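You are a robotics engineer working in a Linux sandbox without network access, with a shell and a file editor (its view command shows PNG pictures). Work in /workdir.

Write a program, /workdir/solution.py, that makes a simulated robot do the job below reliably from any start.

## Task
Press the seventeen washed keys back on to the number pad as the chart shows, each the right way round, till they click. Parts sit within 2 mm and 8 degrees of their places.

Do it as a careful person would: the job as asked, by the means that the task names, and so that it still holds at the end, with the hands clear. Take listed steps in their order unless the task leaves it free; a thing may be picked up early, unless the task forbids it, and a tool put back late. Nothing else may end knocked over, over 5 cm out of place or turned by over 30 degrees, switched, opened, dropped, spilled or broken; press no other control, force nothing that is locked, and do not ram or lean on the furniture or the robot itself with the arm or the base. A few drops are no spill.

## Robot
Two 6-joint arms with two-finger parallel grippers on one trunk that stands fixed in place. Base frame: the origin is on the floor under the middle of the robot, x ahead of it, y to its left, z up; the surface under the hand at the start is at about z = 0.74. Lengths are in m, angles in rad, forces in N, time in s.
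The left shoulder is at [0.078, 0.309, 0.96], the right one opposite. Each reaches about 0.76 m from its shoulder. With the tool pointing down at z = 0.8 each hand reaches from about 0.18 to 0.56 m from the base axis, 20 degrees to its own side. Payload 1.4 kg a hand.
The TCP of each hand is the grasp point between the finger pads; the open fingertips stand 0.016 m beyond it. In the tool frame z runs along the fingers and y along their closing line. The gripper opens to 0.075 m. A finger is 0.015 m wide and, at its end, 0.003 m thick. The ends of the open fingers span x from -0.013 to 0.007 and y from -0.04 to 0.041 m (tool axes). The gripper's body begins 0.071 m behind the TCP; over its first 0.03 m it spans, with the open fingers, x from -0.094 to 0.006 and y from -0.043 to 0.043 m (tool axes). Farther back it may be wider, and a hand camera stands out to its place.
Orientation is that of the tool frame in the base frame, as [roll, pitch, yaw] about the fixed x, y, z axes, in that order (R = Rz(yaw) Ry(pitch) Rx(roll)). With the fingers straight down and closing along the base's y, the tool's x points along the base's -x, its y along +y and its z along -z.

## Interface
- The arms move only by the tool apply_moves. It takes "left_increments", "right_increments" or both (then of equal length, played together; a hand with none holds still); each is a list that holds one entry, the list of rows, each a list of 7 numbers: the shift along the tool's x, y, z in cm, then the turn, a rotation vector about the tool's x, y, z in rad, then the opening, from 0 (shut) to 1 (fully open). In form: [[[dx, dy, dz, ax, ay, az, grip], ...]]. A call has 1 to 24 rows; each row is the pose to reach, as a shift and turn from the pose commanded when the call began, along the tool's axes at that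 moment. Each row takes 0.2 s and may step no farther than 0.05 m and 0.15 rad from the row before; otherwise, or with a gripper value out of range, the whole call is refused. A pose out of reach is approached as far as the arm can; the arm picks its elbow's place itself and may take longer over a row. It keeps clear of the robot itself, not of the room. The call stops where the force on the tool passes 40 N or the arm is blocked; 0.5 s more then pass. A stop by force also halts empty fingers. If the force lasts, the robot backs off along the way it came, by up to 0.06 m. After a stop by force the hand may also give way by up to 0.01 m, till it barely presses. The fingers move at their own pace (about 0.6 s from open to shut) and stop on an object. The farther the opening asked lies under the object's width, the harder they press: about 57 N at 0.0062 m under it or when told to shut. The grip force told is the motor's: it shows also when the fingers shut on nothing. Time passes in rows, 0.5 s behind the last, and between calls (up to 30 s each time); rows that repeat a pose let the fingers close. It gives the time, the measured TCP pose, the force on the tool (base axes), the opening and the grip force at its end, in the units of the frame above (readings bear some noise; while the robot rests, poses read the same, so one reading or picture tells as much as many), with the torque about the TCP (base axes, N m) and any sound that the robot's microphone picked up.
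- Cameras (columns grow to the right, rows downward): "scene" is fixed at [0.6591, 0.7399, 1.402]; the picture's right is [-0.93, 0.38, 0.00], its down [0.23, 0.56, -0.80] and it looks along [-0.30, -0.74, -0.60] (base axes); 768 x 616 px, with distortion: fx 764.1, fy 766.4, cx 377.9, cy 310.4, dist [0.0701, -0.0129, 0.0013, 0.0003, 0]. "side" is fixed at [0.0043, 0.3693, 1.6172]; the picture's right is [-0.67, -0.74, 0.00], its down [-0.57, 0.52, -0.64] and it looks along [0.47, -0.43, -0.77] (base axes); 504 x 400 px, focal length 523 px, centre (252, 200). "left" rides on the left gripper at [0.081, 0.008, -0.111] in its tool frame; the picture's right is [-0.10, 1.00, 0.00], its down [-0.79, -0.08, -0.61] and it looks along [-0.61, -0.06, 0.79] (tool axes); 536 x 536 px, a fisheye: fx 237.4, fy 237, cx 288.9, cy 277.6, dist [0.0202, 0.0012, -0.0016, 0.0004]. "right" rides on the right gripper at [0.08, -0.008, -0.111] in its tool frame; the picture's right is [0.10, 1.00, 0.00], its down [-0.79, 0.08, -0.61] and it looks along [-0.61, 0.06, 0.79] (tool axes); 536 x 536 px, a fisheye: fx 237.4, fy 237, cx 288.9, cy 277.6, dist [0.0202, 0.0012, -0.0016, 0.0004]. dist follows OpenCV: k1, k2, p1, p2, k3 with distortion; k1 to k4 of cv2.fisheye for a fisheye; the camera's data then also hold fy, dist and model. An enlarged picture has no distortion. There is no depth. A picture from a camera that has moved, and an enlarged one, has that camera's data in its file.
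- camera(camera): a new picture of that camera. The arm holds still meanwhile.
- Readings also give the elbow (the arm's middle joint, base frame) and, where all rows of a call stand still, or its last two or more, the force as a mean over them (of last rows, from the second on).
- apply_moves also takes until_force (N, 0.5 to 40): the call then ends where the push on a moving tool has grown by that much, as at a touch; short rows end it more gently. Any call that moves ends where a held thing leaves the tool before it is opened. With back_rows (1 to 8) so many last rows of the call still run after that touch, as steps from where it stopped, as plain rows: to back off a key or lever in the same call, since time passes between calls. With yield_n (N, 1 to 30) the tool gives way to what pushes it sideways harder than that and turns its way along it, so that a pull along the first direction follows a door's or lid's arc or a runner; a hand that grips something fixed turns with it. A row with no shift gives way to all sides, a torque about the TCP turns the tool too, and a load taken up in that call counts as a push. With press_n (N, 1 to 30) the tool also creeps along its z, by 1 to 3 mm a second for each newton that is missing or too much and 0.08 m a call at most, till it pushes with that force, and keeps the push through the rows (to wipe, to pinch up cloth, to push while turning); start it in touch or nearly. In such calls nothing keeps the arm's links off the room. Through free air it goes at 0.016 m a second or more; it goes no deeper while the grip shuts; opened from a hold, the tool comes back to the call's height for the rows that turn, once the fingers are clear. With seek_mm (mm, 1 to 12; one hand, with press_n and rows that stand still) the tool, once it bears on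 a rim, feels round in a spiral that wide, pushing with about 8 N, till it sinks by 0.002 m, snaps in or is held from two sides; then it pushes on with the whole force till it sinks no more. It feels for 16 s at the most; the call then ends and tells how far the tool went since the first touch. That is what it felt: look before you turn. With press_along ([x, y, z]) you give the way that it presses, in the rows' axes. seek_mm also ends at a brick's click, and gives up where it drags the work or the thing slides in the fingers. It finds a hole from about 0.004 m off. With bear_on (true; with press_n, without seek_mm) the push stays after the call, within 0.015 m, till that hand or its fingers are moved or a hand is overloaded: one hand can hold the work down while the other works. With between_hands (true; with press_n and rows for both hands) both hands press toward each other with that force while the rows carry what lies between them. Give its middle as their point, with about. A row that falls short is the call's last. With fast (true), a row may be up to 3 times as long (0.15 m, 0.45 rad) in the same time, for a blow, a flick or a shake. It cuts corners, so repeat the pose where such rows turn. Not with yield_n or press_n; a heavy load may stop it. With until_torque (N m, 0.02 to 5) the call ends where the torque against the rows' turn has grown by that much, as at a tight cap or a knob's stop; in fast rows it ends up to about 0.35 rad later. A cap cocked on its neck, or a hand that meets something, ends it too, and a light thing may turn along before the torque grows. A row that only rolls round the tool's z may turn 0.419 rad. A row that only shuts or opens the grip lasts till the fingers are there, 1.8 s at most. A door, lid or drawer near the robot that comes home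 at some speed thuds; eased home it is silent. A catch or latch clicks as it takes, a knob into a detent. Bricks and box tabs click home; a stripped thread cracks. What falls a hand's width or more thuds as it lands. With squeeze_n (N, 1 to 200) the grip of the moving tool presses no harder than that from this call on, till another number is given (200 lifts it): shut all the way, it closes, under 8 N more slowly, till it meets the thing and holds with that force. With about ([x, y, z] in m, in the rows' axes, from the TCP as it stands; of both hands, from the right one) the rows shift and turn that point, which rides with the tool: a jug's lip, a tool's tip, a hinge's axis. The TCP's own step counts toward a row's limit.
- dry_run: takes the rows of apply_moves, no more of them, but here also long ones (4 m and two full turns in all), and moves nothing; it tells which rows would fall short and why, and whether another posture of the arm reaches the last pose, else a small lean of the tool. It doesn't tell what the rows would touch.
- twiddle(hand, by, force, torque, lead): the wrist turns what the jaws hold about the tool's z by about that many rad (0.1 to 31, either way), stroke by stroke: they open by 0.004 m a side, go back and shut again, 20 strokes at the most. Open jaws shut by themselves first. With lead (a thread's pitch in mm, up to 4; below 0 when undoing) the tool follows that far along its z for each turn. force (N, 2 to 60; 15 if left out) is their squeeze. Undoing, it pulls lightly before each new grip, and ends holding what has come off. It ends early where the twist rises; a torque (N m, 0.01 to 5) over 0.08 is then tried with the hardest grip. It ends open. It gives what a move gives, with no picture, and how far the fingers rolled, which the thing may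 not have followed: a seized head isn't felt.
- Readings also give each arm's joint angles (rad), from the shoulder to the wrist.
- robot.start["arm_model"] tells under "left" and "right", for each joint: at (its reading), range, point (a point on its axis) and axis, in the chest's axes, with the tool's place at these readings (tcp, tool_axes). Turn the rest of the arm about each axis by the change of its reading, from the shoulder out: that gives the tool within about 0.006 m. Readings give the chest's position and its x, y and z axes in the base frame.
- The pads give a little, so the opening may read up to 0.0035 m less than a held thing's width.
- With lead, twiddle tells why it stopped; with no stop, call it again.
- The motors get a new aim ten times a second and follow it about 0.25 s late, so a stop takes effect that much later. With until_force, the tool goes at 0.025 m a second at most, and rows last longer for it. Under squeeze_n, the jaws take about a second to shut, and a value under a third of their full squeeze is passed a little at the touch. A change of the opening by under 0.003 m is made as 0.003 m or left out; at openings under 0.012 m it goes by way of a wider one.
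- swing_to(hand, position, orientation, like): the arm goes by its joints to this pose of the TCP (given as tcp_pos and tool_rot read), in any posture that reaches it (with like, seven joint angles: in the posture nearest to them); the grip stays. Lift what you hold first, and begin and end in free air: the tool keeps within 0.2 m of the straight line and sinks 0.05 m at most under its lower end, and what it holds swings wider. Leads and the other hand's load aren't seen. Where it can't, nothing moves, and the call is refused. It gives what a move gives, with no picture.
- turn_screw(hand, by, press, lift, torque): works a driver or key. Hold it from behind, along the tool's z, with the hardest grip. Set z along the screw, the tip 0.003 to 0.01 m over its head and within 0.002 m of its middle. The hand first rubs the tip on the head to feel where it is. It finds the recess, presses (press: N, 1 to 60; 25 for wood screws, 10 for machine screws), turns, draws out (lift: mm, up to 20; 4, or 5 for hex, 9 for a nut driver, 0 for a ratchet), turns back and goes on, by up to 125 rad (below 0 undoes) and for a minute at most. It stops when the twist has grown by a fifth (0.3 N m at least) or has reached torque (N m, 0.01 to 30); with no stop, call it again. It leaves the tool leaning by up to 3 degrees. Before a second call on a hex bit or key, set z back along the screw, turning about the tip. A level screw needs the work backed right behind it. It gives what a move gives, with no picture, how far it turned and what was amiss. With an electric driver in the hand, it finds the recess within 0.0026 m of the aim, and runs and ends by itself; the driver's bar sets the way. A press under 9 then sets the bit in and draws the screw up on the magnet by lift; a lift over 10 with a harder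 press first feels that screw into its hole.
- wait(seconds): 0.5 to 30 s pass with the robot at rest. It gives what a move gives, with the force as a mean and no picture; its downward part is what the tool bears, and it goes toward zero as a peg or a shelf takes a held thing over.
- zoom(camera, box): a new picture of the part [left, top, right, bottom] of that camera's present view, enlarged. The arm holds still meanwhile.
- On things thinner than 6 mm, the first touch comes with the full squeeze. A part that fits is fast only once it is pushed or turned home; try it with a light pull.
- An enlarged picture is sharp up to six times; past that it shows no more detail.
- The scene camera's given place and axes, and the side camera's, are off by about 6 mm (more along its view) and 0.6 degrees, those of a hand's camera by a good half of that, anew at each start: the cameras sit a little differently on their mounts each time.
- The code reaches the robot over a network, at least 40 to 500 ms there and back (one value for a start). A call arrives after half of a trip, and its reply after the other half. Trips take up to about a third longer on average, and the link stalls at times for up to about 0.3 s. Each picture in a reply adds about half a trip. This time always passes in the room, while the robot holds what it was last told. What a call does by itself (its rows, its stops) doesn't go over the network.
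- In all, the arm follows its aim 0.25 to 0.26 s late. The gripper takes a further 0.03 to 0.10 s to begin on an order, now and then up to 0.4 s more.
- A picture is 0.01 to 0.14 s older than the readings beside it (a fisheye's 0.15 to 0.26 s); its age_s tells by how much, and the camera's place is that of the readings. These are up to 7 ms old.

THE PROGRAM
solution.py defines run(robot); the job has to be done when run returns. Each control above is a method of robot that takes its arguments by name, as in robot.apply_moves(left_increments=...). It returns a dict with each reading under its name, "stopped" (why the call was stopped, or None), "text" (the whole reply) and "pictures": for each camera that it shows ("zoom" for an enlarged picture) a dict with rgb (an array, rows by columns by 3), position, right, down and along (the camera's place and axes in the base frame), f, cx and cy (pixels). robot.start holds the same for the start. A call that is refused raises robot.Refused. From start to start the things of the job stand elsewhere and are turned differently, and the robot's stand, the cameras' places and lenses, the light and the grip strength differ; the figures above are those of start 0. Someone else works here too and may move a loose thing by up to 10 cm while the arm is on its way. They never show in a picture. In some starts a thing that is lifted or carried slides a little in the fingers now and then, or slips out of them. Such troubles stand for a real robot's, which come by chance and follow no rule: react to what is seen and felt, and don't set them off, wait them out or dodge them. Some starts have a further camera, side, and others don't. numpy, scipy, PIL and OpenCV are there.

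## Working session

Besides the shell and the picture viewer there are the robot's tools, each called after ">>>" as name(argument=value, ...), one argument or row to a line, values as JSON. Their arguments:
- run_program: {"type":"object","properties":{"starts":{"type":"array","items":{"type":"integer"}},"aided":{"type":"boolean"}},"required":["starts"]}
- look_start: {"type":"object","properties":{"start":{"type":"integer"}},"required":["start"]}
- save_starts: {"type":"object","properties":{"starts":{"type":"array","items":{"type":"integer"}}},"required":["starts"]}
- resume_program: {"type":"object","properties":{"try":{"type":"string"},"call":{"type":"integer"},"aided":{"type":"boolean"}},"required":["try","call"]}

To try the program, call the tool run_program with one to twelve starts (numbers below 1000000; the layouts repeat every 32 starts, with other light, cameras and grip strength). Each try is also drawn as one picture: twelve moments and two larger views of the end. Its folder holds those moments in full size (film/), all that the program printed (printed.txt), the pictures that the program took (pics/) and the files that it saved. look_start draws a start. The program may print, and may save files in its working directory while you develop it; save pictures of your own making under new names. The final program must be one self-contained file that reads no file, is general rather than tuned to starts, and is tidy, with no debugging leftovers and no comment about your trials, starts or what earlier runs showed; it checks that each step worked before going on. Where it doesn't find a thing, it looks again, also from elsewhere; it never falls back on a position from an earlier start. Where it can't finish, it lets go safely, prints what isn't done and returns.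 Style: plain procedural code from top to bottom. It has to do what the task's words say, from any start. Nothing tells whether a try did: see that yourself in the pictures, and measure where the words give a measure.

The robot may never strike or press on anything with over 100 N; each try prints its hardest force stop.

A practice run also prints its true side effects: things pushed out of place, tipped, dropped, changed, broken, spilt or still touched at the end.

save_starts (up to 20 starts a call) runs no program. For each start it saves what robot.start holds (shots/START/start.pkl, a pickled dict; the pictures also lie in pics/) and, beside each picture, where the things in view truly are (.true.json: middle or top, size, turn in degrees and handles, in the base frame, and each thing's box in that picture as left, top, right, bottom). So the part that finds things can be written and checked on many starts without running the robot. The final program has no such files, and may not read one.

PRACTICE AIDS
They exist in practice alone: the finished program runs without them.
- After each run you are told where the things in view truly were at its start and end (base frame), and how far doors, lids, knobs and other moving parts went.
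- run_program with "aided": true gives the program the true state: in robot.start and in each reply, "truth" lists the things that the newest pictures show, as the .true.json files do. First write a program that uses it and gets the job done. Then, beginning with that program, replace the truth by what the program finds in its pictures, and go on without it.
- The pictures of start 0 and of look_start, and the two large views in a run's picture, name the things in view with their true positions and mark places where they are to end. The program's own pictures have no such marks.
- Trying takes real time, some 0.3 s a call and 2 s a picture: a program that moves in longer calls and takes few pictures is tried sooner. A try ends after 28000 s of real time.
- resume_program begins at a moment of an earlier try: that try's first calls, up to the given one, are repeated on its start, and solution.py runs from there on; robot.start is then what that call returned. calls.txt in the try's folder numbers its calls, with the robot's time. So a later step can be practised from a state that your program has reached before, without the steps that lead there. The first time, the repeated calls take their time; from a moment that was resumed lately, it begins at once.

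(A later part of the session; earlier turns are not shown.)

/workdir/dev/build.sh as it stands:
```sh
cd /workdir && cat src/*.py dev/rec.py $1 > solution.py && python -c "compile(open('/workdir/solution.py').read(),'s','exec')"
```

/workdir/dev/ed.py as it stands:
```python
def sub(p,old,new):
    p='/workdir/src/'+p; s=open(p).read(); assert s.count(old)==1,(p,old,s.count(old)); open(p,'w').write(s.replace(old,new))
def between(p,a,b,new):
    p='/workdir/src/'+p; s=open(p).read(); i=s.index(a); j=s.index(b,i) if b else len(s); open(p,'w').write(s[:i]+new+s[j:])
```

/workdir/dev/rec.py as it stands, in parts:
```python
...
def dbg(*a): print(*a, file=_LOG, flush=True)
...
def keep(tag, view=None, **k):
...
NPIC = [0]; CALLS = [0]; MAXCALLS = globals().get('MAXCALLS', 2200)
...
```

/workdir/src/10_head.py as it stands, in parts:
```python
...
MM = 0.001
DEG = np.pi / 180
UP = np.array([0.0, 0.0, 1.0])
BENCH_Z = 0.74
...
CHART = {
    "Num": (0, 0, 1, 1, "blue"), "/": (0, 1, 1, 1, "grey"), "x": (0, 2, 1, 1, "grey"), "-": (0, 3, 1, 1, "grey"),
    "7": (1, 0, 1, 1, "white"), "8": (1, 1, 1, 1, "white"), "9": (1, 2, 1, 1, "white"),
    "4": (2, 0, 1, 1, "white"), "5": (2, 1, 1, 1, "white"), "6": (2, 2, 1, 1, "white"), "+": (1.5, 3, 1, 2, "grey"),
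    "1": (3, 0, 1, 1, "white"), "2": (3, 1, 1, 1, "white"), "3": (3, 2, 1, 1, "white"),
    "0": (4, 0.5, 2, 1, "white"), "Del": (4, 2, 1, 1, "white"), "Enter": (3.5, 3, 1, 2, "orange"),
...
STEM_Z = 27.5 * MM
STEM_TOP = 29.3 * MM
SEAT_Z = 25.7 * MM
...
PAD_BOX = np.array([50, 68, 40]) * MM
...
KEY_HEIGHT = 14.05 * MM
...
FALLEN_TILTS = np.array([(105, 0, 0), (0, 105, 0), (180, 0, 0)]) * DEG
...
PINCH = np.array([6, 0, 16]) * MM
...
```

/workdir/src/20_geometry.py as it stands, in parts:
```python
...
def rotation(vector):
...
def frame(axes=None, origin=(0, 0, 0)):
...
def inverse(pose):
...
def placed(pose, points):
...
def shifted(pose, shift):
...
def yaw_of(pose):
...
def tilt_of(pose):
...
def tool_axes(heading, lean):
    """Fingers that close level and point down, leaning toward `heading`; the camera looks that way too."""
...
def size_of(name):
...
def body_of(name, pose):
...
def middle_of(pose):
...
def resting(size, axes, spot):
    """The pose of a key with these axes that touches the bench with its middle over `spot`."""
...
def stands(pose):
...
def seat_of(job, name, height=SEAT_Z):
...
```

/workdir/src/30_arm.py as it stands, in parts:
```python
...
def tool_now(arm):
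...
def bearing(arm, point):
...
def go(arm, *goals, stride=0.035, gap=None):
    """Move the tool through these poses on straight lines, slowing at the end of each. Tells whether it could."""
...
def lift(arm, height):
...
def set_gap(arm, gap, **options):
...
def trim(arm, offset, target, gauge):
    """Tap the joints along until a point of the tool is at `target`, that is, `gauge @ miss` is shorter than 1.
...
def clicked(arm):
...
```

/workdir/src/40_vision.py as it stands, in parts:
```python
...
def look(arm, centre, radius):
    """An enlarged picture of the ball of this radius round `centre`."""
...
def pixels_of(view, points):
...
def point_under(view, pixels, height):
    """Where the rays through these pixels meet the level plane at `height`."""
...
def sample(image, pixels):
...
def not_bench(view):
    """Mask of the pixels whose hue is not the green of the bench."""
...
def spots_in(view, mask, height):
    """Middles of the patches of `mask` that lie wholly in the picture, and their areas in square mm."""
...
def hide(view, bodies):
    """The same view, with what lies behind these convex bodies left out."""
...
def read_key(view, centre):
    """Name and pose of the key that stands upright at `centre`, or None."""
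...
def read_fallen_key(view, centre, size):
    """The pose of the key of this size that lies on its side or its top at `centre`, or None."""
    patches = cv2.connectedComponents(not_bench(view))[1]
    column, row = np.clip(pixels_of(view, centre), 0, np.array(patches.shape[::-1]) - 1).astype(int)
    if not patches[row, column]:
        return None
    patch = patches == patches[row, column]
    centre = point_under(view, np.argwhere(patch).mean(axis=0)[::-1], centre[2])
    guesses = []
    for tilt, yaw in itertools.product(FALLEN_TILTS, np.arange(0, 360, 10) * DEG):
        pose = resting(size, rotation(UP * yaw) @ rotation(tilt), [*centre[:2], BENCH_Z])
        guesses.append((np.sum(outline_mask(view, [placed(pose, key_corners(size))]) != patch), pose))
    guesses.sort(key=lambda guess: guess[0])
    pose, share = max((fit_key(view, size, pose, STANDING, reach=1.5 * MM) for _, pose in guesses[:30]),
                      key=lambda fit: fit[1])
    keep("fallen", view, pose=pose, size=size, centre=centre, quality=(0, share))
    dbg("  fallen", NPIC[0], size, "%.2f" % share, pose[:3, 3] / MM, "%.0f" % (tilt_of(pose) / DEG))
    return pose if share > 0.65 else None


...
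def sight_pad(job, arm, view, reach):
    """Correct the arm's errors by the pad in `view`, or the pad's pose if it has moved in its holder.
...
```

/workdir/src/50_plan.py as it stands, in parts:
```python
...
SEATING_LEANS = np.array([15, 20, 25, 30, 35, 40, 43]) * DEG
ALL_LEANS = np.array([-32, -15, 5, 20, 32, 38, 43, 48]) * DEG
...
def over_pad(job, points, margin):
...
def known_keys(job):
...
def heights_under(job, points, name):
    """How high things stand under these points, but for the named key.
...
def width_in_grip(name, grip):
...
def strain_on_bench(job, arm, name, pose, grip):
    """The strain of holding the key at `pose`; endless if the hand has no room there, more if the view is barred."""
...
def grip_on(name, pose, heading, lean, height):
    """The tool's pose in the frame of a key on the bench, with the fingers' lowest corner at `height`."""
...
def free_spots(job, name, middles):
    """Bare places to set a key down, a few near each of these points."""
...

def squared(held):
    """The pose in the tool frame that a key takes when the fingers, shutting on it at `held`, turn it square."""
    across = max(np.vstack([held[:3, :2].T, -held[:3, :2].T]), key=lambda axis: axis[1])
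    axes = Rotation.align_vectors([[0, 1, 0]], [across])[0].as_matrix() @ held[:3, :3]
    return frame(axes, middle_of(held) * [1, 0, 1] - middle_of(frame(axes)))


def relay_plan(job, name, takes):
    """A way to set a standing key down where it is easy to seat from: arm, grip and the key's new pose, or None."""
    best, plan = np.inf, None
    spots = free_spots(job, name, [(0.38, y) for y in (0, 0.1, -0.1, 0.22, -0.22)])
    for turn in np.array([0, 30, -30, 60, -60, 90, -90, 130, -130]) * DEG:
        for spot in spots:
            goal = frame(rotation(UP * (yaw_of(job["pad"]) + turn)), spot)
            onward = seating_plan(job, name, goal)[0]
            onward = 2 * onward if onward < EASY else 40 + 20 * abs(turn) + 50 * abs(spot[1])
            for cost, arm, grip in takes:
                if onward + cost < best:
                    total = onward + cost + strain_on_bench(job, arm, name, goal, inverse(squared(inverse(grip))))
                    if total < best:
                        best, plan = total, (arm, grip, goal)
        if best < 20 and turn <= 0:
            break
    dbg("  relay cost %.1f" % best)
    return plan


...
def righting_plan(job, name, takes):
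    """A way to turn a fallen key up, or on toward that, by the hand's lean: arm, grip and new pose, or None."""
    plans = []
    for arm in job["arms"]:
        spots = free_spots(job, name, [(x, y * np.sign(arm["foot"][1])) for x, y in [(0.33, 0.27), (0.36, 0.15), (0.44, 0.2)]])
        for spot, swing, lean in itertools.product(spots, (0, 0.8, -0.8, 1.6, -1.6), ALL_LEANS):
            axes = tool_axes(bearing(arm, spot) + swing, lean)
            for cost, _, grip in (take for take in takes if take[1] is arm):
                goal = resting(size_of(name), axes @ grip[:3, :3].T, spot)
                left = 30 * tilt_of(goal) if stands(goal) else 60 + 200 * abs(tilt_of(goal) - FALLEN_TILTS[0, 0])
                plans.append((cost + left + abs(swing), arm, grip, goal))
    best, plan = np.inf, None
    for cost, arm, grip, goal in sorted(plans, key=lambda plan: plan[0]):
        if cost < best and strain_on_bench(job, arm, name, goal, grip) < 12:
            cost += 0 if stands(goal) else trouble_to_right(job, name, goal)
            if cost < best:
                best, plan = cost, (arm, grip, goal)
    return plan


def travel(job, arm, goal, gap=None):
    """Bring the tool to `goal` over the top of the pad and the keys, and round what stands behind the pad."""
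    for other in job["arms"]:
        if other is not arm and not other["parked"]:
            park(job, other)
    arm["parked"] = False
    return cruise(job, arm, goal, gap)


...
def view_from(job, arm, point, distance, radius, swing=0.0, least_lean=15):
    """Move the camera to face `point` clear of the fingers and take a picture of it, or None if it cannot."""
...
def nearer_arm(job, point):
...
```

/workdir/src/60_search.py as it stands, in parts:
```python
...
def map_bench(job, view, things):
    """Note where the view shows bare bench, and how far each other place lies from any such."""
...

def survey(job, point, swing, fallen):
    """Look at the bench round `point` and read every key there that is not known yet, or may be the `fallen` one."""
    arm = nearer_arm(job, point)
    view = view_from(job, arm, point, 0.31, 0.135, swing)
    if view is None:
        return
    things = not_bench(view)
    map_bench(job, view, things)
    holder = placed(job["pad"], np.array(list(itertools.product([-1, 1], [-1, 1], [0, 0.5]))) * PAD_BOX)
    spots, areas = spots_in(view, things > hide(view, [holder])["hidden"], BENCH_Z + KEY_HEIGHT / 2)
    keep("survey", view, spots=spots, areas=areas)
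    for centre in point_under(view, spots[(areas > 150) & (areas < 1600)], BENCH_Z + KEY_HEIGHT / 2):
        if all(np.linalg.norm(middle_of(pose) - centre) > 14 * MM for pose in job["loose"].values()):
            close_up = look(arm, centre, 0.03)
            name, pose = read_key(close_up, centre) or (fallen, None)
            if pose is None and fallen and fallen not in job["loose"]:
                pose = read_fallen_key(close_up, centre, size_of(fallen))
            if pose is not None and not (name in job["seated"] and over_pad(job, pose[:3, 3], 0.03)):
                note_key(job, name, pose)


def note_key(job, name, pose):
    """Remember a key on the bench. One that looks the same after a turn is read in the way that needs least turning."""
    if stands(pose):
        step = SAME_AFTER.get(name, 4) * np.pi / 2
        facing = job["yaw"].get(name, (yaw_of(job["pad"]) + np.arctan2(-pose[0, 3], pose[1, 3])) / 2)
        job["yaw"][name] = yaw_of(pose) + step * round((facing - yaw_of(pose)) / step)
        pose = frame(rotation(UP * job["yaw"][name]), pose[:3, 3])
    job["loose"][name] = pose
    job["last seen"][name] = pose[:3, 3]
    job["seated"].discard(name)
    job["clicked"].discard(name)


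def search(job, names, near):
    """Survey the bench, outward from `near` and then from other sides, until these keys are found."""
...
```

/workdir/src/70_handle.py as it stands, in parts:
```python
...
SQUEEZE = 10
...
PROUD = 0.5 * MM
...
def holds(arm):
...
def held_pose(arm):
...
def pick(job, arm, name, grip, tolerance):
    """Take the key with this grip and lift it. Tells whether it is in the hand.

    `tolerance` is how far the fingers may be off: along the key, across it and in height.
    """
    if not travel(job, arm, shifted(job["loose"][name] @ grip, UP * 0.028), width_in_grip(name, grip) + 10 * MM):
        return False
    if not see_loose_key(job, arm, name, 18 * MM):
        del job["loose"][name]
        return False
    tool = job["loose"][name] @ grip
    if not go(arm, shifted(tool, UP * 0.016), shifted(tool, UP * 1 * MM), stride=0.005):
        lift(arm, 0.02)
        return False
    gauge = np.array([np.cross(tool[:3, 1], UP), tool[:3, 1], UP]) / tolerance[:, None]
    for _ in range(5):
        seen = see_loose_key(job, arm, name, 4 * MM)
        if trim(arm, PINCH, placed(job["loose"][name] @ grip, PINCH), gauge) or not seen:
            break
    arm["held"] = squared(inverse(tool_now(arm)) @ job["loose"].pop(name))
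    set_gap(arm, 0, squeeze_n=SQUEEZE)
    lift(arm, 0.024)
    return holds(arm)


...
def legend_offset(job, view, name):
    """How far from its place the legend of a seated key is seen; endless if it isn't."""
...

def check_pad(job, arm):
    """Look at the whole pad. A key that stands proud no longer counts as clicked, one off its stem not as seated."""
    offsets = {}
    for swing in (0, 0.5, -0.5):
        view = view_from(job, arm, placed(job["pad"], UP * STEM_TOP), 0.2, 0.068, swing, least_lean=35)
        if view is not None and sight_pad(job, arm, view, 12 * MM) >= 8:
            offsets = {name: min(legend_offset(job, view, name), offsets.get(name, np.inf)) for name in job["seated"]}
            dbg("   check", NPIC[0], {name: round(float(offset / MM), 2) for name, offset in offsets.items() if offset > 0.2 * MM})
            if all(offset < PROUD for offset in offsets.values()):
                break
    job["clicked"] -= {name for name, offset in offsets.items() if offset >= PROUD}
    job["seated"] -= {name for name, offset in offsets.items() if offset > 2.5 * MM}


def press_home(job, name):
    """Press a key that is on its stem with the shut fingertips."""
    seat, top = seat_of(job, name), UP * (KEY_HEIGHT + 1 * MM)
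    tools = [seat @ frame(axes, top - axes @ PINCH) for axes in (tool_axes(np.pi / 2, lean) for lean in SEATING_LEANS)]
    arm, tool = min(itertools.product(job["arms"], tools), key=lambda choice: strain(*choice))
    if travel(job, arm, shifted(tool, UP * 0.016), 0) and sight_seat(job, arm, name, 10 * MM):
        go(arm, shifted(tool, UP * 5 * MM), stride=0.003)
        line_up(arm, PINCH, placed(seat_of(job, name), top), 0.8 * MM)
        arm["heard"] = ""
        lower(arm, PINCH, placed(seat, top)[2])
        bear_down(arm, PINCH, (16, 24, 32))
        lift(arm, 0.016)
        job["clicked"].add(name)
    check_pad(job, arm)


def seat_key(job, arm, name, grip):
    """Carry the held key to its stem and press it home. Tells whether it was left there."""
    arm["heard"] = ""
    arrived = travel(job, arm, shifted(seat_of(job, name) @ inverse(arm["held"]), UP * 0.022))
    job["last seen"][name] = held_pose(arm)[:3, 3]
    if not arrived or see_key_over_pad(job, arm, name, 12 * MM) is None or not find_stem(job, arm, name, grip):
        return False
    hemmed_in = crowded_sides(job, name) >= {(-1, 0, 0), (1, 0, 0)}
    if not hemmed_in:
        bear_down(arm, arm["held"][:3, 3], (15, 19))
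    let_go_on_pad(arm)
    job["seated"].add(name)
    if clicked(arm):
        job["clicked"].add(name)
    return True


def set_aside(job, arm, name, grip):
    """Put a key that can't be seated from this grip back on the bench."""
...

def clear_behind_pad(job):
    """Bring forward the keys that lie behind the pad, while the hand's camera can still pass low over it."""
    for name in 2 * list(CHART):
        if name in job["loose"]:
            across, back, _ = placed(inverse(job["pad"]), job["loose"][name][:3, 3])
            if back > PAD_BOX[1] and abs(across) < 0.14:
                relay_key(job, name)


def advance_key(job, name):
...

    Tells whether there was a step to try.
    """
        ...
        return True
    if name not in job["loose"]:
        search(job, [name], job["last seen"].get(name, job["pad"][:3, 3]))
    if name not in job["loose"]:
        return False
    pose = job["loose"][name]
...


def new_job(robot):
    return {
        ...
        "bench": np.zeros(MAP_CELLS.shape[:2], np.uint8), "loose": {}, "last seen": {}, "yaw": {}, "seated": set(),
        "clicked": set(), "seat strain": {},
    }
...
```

```bash
cd /workdir && python - <<'E'
import sys; sys.path.insert(0,'dev')
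from ed import sub, between
between('50_plan.py',"def squared","def relay_plan",'''def squared(grip):
    """The grip that comes of this one when the shutting fingers have turned the key square between them."""
    held = inverse(grip)
    across = max(np.vstack([held[:3, :2].T, -held[:3, :2].T]), key=lambda axis: axis[1])
    axes = Rotation.align_vectors([[0, 1, 0]], [across])[0].as_matrix() @ held[:3, :3]
    return inverse(frame(axes, middle_of(held) * [1, 0, 1] - middle_of(frame(axes))))


''')
sub('50_plan.py',"inverse(squared(inverse(grip)))","squared(grip)")
sub('70_handle.py','squared(inverse(tool_now(arm)) @ job["loose"].pop(name))','inverse(squared(inverse(job["loose"].pop(name)) @ tool_now(arm)))')
between('50_plan.py','''    for arm in job["arms"]:
        spots = free_spots''',"    best, plan = np.inf, None\n    for cost, arm, grip, goal",'''    spots = free_spots(job, name, [(x, side * y) for x, y in [(0.33, 0.27), (0.36, 0.15), (0.44, 0.2)] for side in (-1, 1)])
    for cost, arm, grip in takes[:16]:
        in_hand = squared(grip)[:3, :3].T
        for spot, swing, lean in itertools.product(spots, (0, 0.8, -0.8, 1.6, -1.6), ALL_LEANS):
            if spot[1] * arm["foot"][1] > 0:
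                goal = resting(size_of(name), tool_axes(bearing(arm, spot) + swing, lean) @ in_hand, spot)
                left = 30 * tilt_of(goal) if stands(goal) else 60 + 200 * abs(tilt_of(goal) - FALLEN_TILTS[0, 0])
                plans.append((cost + left + abs(swing), arm, grip, goal))
''')
# --- survey: leave out the known keys and the holder
between('60_search.py',"def survey","def note_key",'''def holder_of(job):
    return placed(job["pad"], np.array(list(itertools.product([-1, 1], [-1, 1], [0, 0.5]))) * PAD_BOX)


def room_of_keys(keys):
    """The bodies of these keys, each a little enlarged."""
    return [1.25 * body_of(name, pose) - 0.25 * middle_of(pose) for name, pose in keys.items()]


def survey(job, point, swing, fallen):
    """Look at the bench round `point` and read every key there that is not known yet, or may be the `fallen` one."""
    arm = nearer_arm(job, point)
    view = view_from(job, arm, point, 0.31, 0.135, swing)
    if view is None:
        return
    things = not_bench(view)
    map_bench(job, view, things)
    known = [holder_of(job), *room_of_keys(known_keys(job))]
    spots, areas = spots_in(view, things > hide(view, known)["hidden"], BENCH_Z + KEY_HEIGHT / 2)
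    keep("survey", view, spots=spots, areas=areas)
    for centre in point_under(view, spots[(areas > 150) & (areas < 1600)], BENCH_Z + KEY_HEIGHT / 2):
        if all(np.linalg.norm(middle_of(pose) - centre) > 14 * MM for pose in job["loose"].values()):
            close_up = hide(look(arm, centre, 0.03), known)
            name, pose = read_key(close_up, centre) or (fallen, None)
            if pose is None and fallen and fallen not in job["loose"]:
                pose = read_fallen_key(close_up, centre, size_of(fallen))
            if pose is not None and not (name in job["seated"] and over_pad(job, pose[:3, 3], 0.03)):
                note_key(job, name, pose)


''')
sub('40_vision.py','cv2.connectedComponents(not_bench(view))[1]','cv2.connectedComponents(not_bench(view) * (1 - view["hidden"]))[1]')
open('src/60_search.py','a').write('''

def changes_on_pad(job, before, now):
    """The patches of the pad and the bench round it that differ between two like views, the largest first.

    Each is given by its pixels in the view `now`.
    """
    steps = np.arange(-100, 100, 0.5) * MM
    grid = placed(job["pad"], np.stack(np.meshgrid(steps, steps, STEM_TOP), -1)[:, :, 0])
    views = [(view, pixels_of(view, grid)) for view in (before, now)]
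    old, new = (np.log(cv2.GaussianBlur(sample(view["rgb"], pixels), (0, 0), 1) + 25) for view, pixels in views)
    shown = np.all([sample(view["space"], pixels) > 4 for view, pixels in views], axis=0)
    new -= np.median((new - old)[shown], axis=0)
    near = np.ones((3, 3))
    change = np.maximum(new - cv2.dilate(old, near), cv2.erode(old, near) - new).max(axis=2)
    mask = ((change > 0.14) & shown).astype(np.uint8)
    for operation, width in [(cv2.MORPH_OPEN, 3), (cv2.MORPH_CLOSE, 19), (cv2.MORPH_OPEN, 7)]:
        mask = cv2.morphologyEx(mask, operation, cv2.getStructuringElement(cv2.MORPH_ELLIPSE, (width, width)))
    cv2.imwrite("change%d.png" % NPIC[0], np.hstack([np.exp(old)[..., ::-1], np.exp(new)[..., ::-1], np.dstack([change * 600, change * 600, mask * 200])]).clip(0, 255).astype(np.uint8))  # dbg
    count, patches = cv2.connectedComponents(mask)
    patches = sorted((views[1][1][patches == label] for label in range(1, count)), key=len, reverse=True)
    return [patch for patch in patches if 400 < len(patch) < 9000]


def rough_pose(job, name, view, patch):
    """An upright pose in the place of a key that shows as this patch and lies on whatever is under it."""
    outline = cv2.convexHull(point_under(view, patch, BENCH_Z + STEM_TOP)[:, :2].astype(np.float32))
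    middle, (length, width), angle = cv2.minAreaRect(outline / np.float32(MM))
    wide, high = size_of(name)
    axes = rotation(UP * (angle + 90 * ((length > width) != (wide > high))) * DEG)
    pixel = pixels_of(view, np.append(np.multiply(middle, MM), BENCH_Z + STEM_TOP))
    for floor in BENCH_Z + np.array([SEAT_Z + KEY_HEIGHT, STEM_Z, 0]):
        centre = point_under(view, pixel, floor + 8 * MM)
        if heights_under(job, centre[None], name)[0] >= floor:
            break
    return frame(axes, [*centre[:2], floor])
''')
between('50_plan.py',"def travel","def travel",'''def scooping_plan(job, name, pose):
    """A way to take a key whose pose is only roughly known, as low as the things round it allow: arm and grip."""
    plans = []
    turns = np.arange(0, 360, 15) * DEG
    for arm, turn, lean, height in itertools.product(job["arms"], turns, SEATING_LEANS[::2], (3, 7, 10, 13.5)):
        if np.cos(yaw_of(pose) + turn - bearing(arm, pose[:3, 3])) > -0.2:
            grip = grip_on(name, pose, yaw_of(pose) + turn, lean, height * MM)
            askew = np.sin(2 * turn) ** 2 * (2 if size_of(name) == (1, 1) else 20)
            plans.append((strain_on_bench(job, arm, name, pose, grip) + height + askew, arm, grip))
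    cost, arm, grip = min(plans, key=lambda plan: plan[0])
    return (arm, grip) if cost < np.inf else None


''')
between('70_handle.py',"def check_pad","def press_home",'''def view_of_pad(job, arm, radius, swing=0.0):
    return view_from(job, arm, placed(job["pad"], UP * STEM_TOP), 0.2, radius, swing, least_lean=35)


def check_pad(job, arm):
    """Look at the whole pad. A key on its stem counts as seated, but not as clicked if it stands proud."""
    offsets = dict.fromkeys(CHART.keys() - job["loose"].keys(), np.inf)
    seen = False
    for swing in (0, 0.5, -0.5):
        view = view_of_pad(job, arm, 0.068, swing)
        if view is not None and sight_pad(job, arm, view, 12 * MM) >= 8:
            seen = True
            offsets = {name: min(legend_offset(job, view, name), offset) for name, offset in offsets.items()}
            dbg("   check", NPIC[0], {name: round(float(offset / MM), 2) for name, offset in offsets.items() if offset > 0.2 * MM})
            if all(offsets[name] < PROUD for name in job["seated"]):
                break
    if seen:
        job["seated"] = {name for name, offset in offsets.items() if offset < 2.5 * MM}
        job["clicked"] = {name for name, offset in offsets.items() if offset < PROUD} & job["pressed"]


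def remember_pad(job, arm):
    """Keep a picture of the pad while the places of all keys are known, to find one by that may fall on it later."""
    if len(known_keys(job)) == len(CHART):
        view = view_of_pad(job, arm, 0.1)
        job["pad before"] = view and (arm, hide(view, room_of_keys(job["loose"])))


def clear_pad(job, name):
    """Look for a lost key on and against the pad, and move it to the bench. Tells whether it was there."""
    viewer, before = job["pad before"]
    check_pad(job, viewer)
    if name in job["seated"]:
        return True
    view = view_of_pad(job, viewer, 0.1)
    for patch in changes_on_pad(job, before, hide(view, room_of_keys(job["loose"])))[:2] if view else []:
        pose = rough_pose(job, name, view, patch)
        plan = scooping_plan(job, name, pose) if over_pad(job, pose[:3, 3], 22 * MM) else None
        dbg("  CHANGE", NPIC[0], len(patch), placed(inverse(job["pad"]), pose[:3, 3]) / MM, pose[:3, 3] / MM, "%.0f" % (yaw_of(pose) / DEG), plan and (plan[0]["hand"], placed(plan[1], PINCH) / MM))
        if plan and scoop(job, name, pose, *plan):
            return True
    return False


def scoop(job, name, pose, arm, grip):
    """Take a key that lies about at `pose` and set it down on the bench. Tells whether it was in the hand."""
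    tool = pose @ grip
    if not travel(job, arm, shifted(tool, UP * 0.03), width_in_grip(name, grip) + 13 * MM):
        return False
    sight_pad(job, arm, hide(look(arm, (pose[:3, 3] + job["pad"][:3, 3]) / 2, 0.06), room_of_keys({name: pose})), 10 * MM)
    go(arm, shifted(tool, UP * 0.02), shifted(tool, UP * 3 * MM), stride=0.004)
    trim(arm, PINCH, placed(tool, PINCH), np.diag([0.4, 0.4, 1.2]) / MM)
    arm["held"] = inverse(squared(grip))
    set_gap(arm, 0, squeeze_n=SQUEEZE)
    lift(arm, 0.024)
    look(arm, placed(tool_now(arm), PINCH), 0.05)  # dbg
    dbg("  SCOOP", NPIC[0], arm["gap"])
    if not holds(arm):
        return False
    set_aside(job, arm, name, squared(grip))
    job["loose"].pop(name, None)
    return True


''')
sub('70_handle.py','''        job["clicked"].add(name)
    check_pad(job, arm)''','''        job["pressed"].add(name)
    check_pad(job, arm)''')
sub('70_handle.py','''    if clicked(arm):
        job["clicked"].add(name)
''','''    if clicked(arm):
        job["pressed"].add(name)
''')
sub('60_search.py','''    job["seated"].discard(name)
    job["clicked"].discard(name)
''','''    for state in ("seated", "pressed", "clicked"):
        job[state].discard(name)
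''')
sub('70_handle.py','''    if name not in job["loose"]:
        search(''','''    if name not in job["loose"]:
        if job["pad before"] and clear_pad(job, name):
            return True
        search(''')
sub('70_handle.py','''            check_pad(job, arm)
    return True''','''            check_pad(job, arm)
            remember_pad(job, arm)
    return True''')
sub('70_handle.py','"clicked": set(), "seat strain": {},','"pressed": set(), "clicked": set(), "seat strain": {}, "pad before": None,')
sub('70_handle.py','        clear_behind_pad(job)\n','''        check_pad(job, nearer_arm(job, job["pad"][:3, 3]))
        remember_pad(job, nearer_arm(job, job["pad"][:3, 3]))
        clear_behind_pad(job)
''')
E
sh dev/build.sh; cat dev/x1.py | head -20
```

```text
def _run(robot):
    job = {"arms": [new_arm(robot, hand) for hand in ("right", "left")], "pad": frame(origin=[0.5, 0, BENCH_Z])}
    for arm in job["arms"]: park(job, arm)
    rng = np.random.default_rng(int(abs(robot.start['left_tcp_pos'][0]) * 1e4))
    for i in range(240):
        arm = job["arms"][i % 2]; side = np.sign(arm["foot"][1])
        y = side * rng.uniform(-0.2, 0.35); z = BENCH_Z + rng.choice([0.02, 0.02, 0.08, 0.2])
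        axes = tool_axes(rng.uniform(-1.4, 1.4) - side * 0.3, rng.uniform(-30, 46) * DEG)
        poses = [frame(axes, [x, y, z]) for x in np.linspace(0.42, 0.19, 24)]
        origin = inverse(chain(arm, arm["aim"])[0])
        rows = [(twist_between(np.eye(4), origin @ p) * [100, 100, 100, 1, 1, 1]).tolist() + [1.0] for p in poses]
        try:
            out = robot.r.dry_run(**{arm["hand"] + "_increments": [rows]})
        except robot.Refused as e:
            dbg('refused', e); continue
        if i < 3: dbg(out)
        keep('dry', None, hand=arm['hand'], poses=poses, out=dict(out, pictures=None))
    arm = job["arms"][1]
    from scipy.spatial.transform import Rotation
```

```bash
cd /workdir && python - <<'E'
import sys; sys.path.insert(0,'dev')
from ed import sub, between
between('70_handle.py',"def check_pad","def remember_pad",'''def check_pad(job, arm):
    """Look at the whole pad. A key on its stem counts as seated, but not as clicked if it stands proud."""
    offsets = {}
    for swing in (0, 0.5, -0.5):
        view = view_of_pad(job, arm, 0.068, swing)
        if view is not None and sight_pad(job, arm, view, 12 * MM) >= 8:
            offsets = {name: min(legend_offset(job, view, name), offsets.get(name, np.inf))
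                       for name in CHART if name not in job["loose"]}
            dbg("   check", NPIC[0], {name: round(float(offset / MM), 2) for name, offset in offsets.items() if offset > 0.2 * MM})
            if all(offsets[name] < PROUD for name in job["seated"]):
                break
    may_be_covered = len(known_keys(job)) < len(CHART)
    judged = {name for name, offset in offsets.items() if offset < np.inf or not may_be_covered}
    job["seated"] = (job["seated"] - judged) | {name for name in judged if offsets[name] < 2.5 * MM}
    job["clicked"] = (job["clicked"] - judged) | {name for name in judged & job["pressed"] if offsets[name] < PROUD}


''')
E
cat > dev/x2.py <<'E'

_seat_key = seat_key
_DROPPED = set(); _RNG = []
def seat_key(job, arm, name, grip):
    if not _RNG: _RNG.append(np.random.default_rng(int(abs(arm["robot"].start['left_tcp_pos'][0]) * 1e4)))
    rng = _RNG[0]
    if name not in _DROPPED:
        _DROPPED.add(name)
        if rng.random() < 0.35:
            tool = shifted(seat_of(job, name) @ inverse(arm["held"]), [rng.uniform(-0.025, 0.01), rng.uniform(-0.02, 0.02), rng.uniform(0.02, 0.035)])
            travel(job, arm, tool)
            job["last seen"][name] = held_pose(arm)[:3, 3]
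            set_gap(arm, 0.03); set_gap(arm, 0)
            dbg("FORCED DROP", name, NPIC[0])
            return False
    return _seat_key(job, arm, name, grip)
MAXCALLS = 1500
E
sh dev/build.sh dev/x2.py
```

```text
(no output)
```

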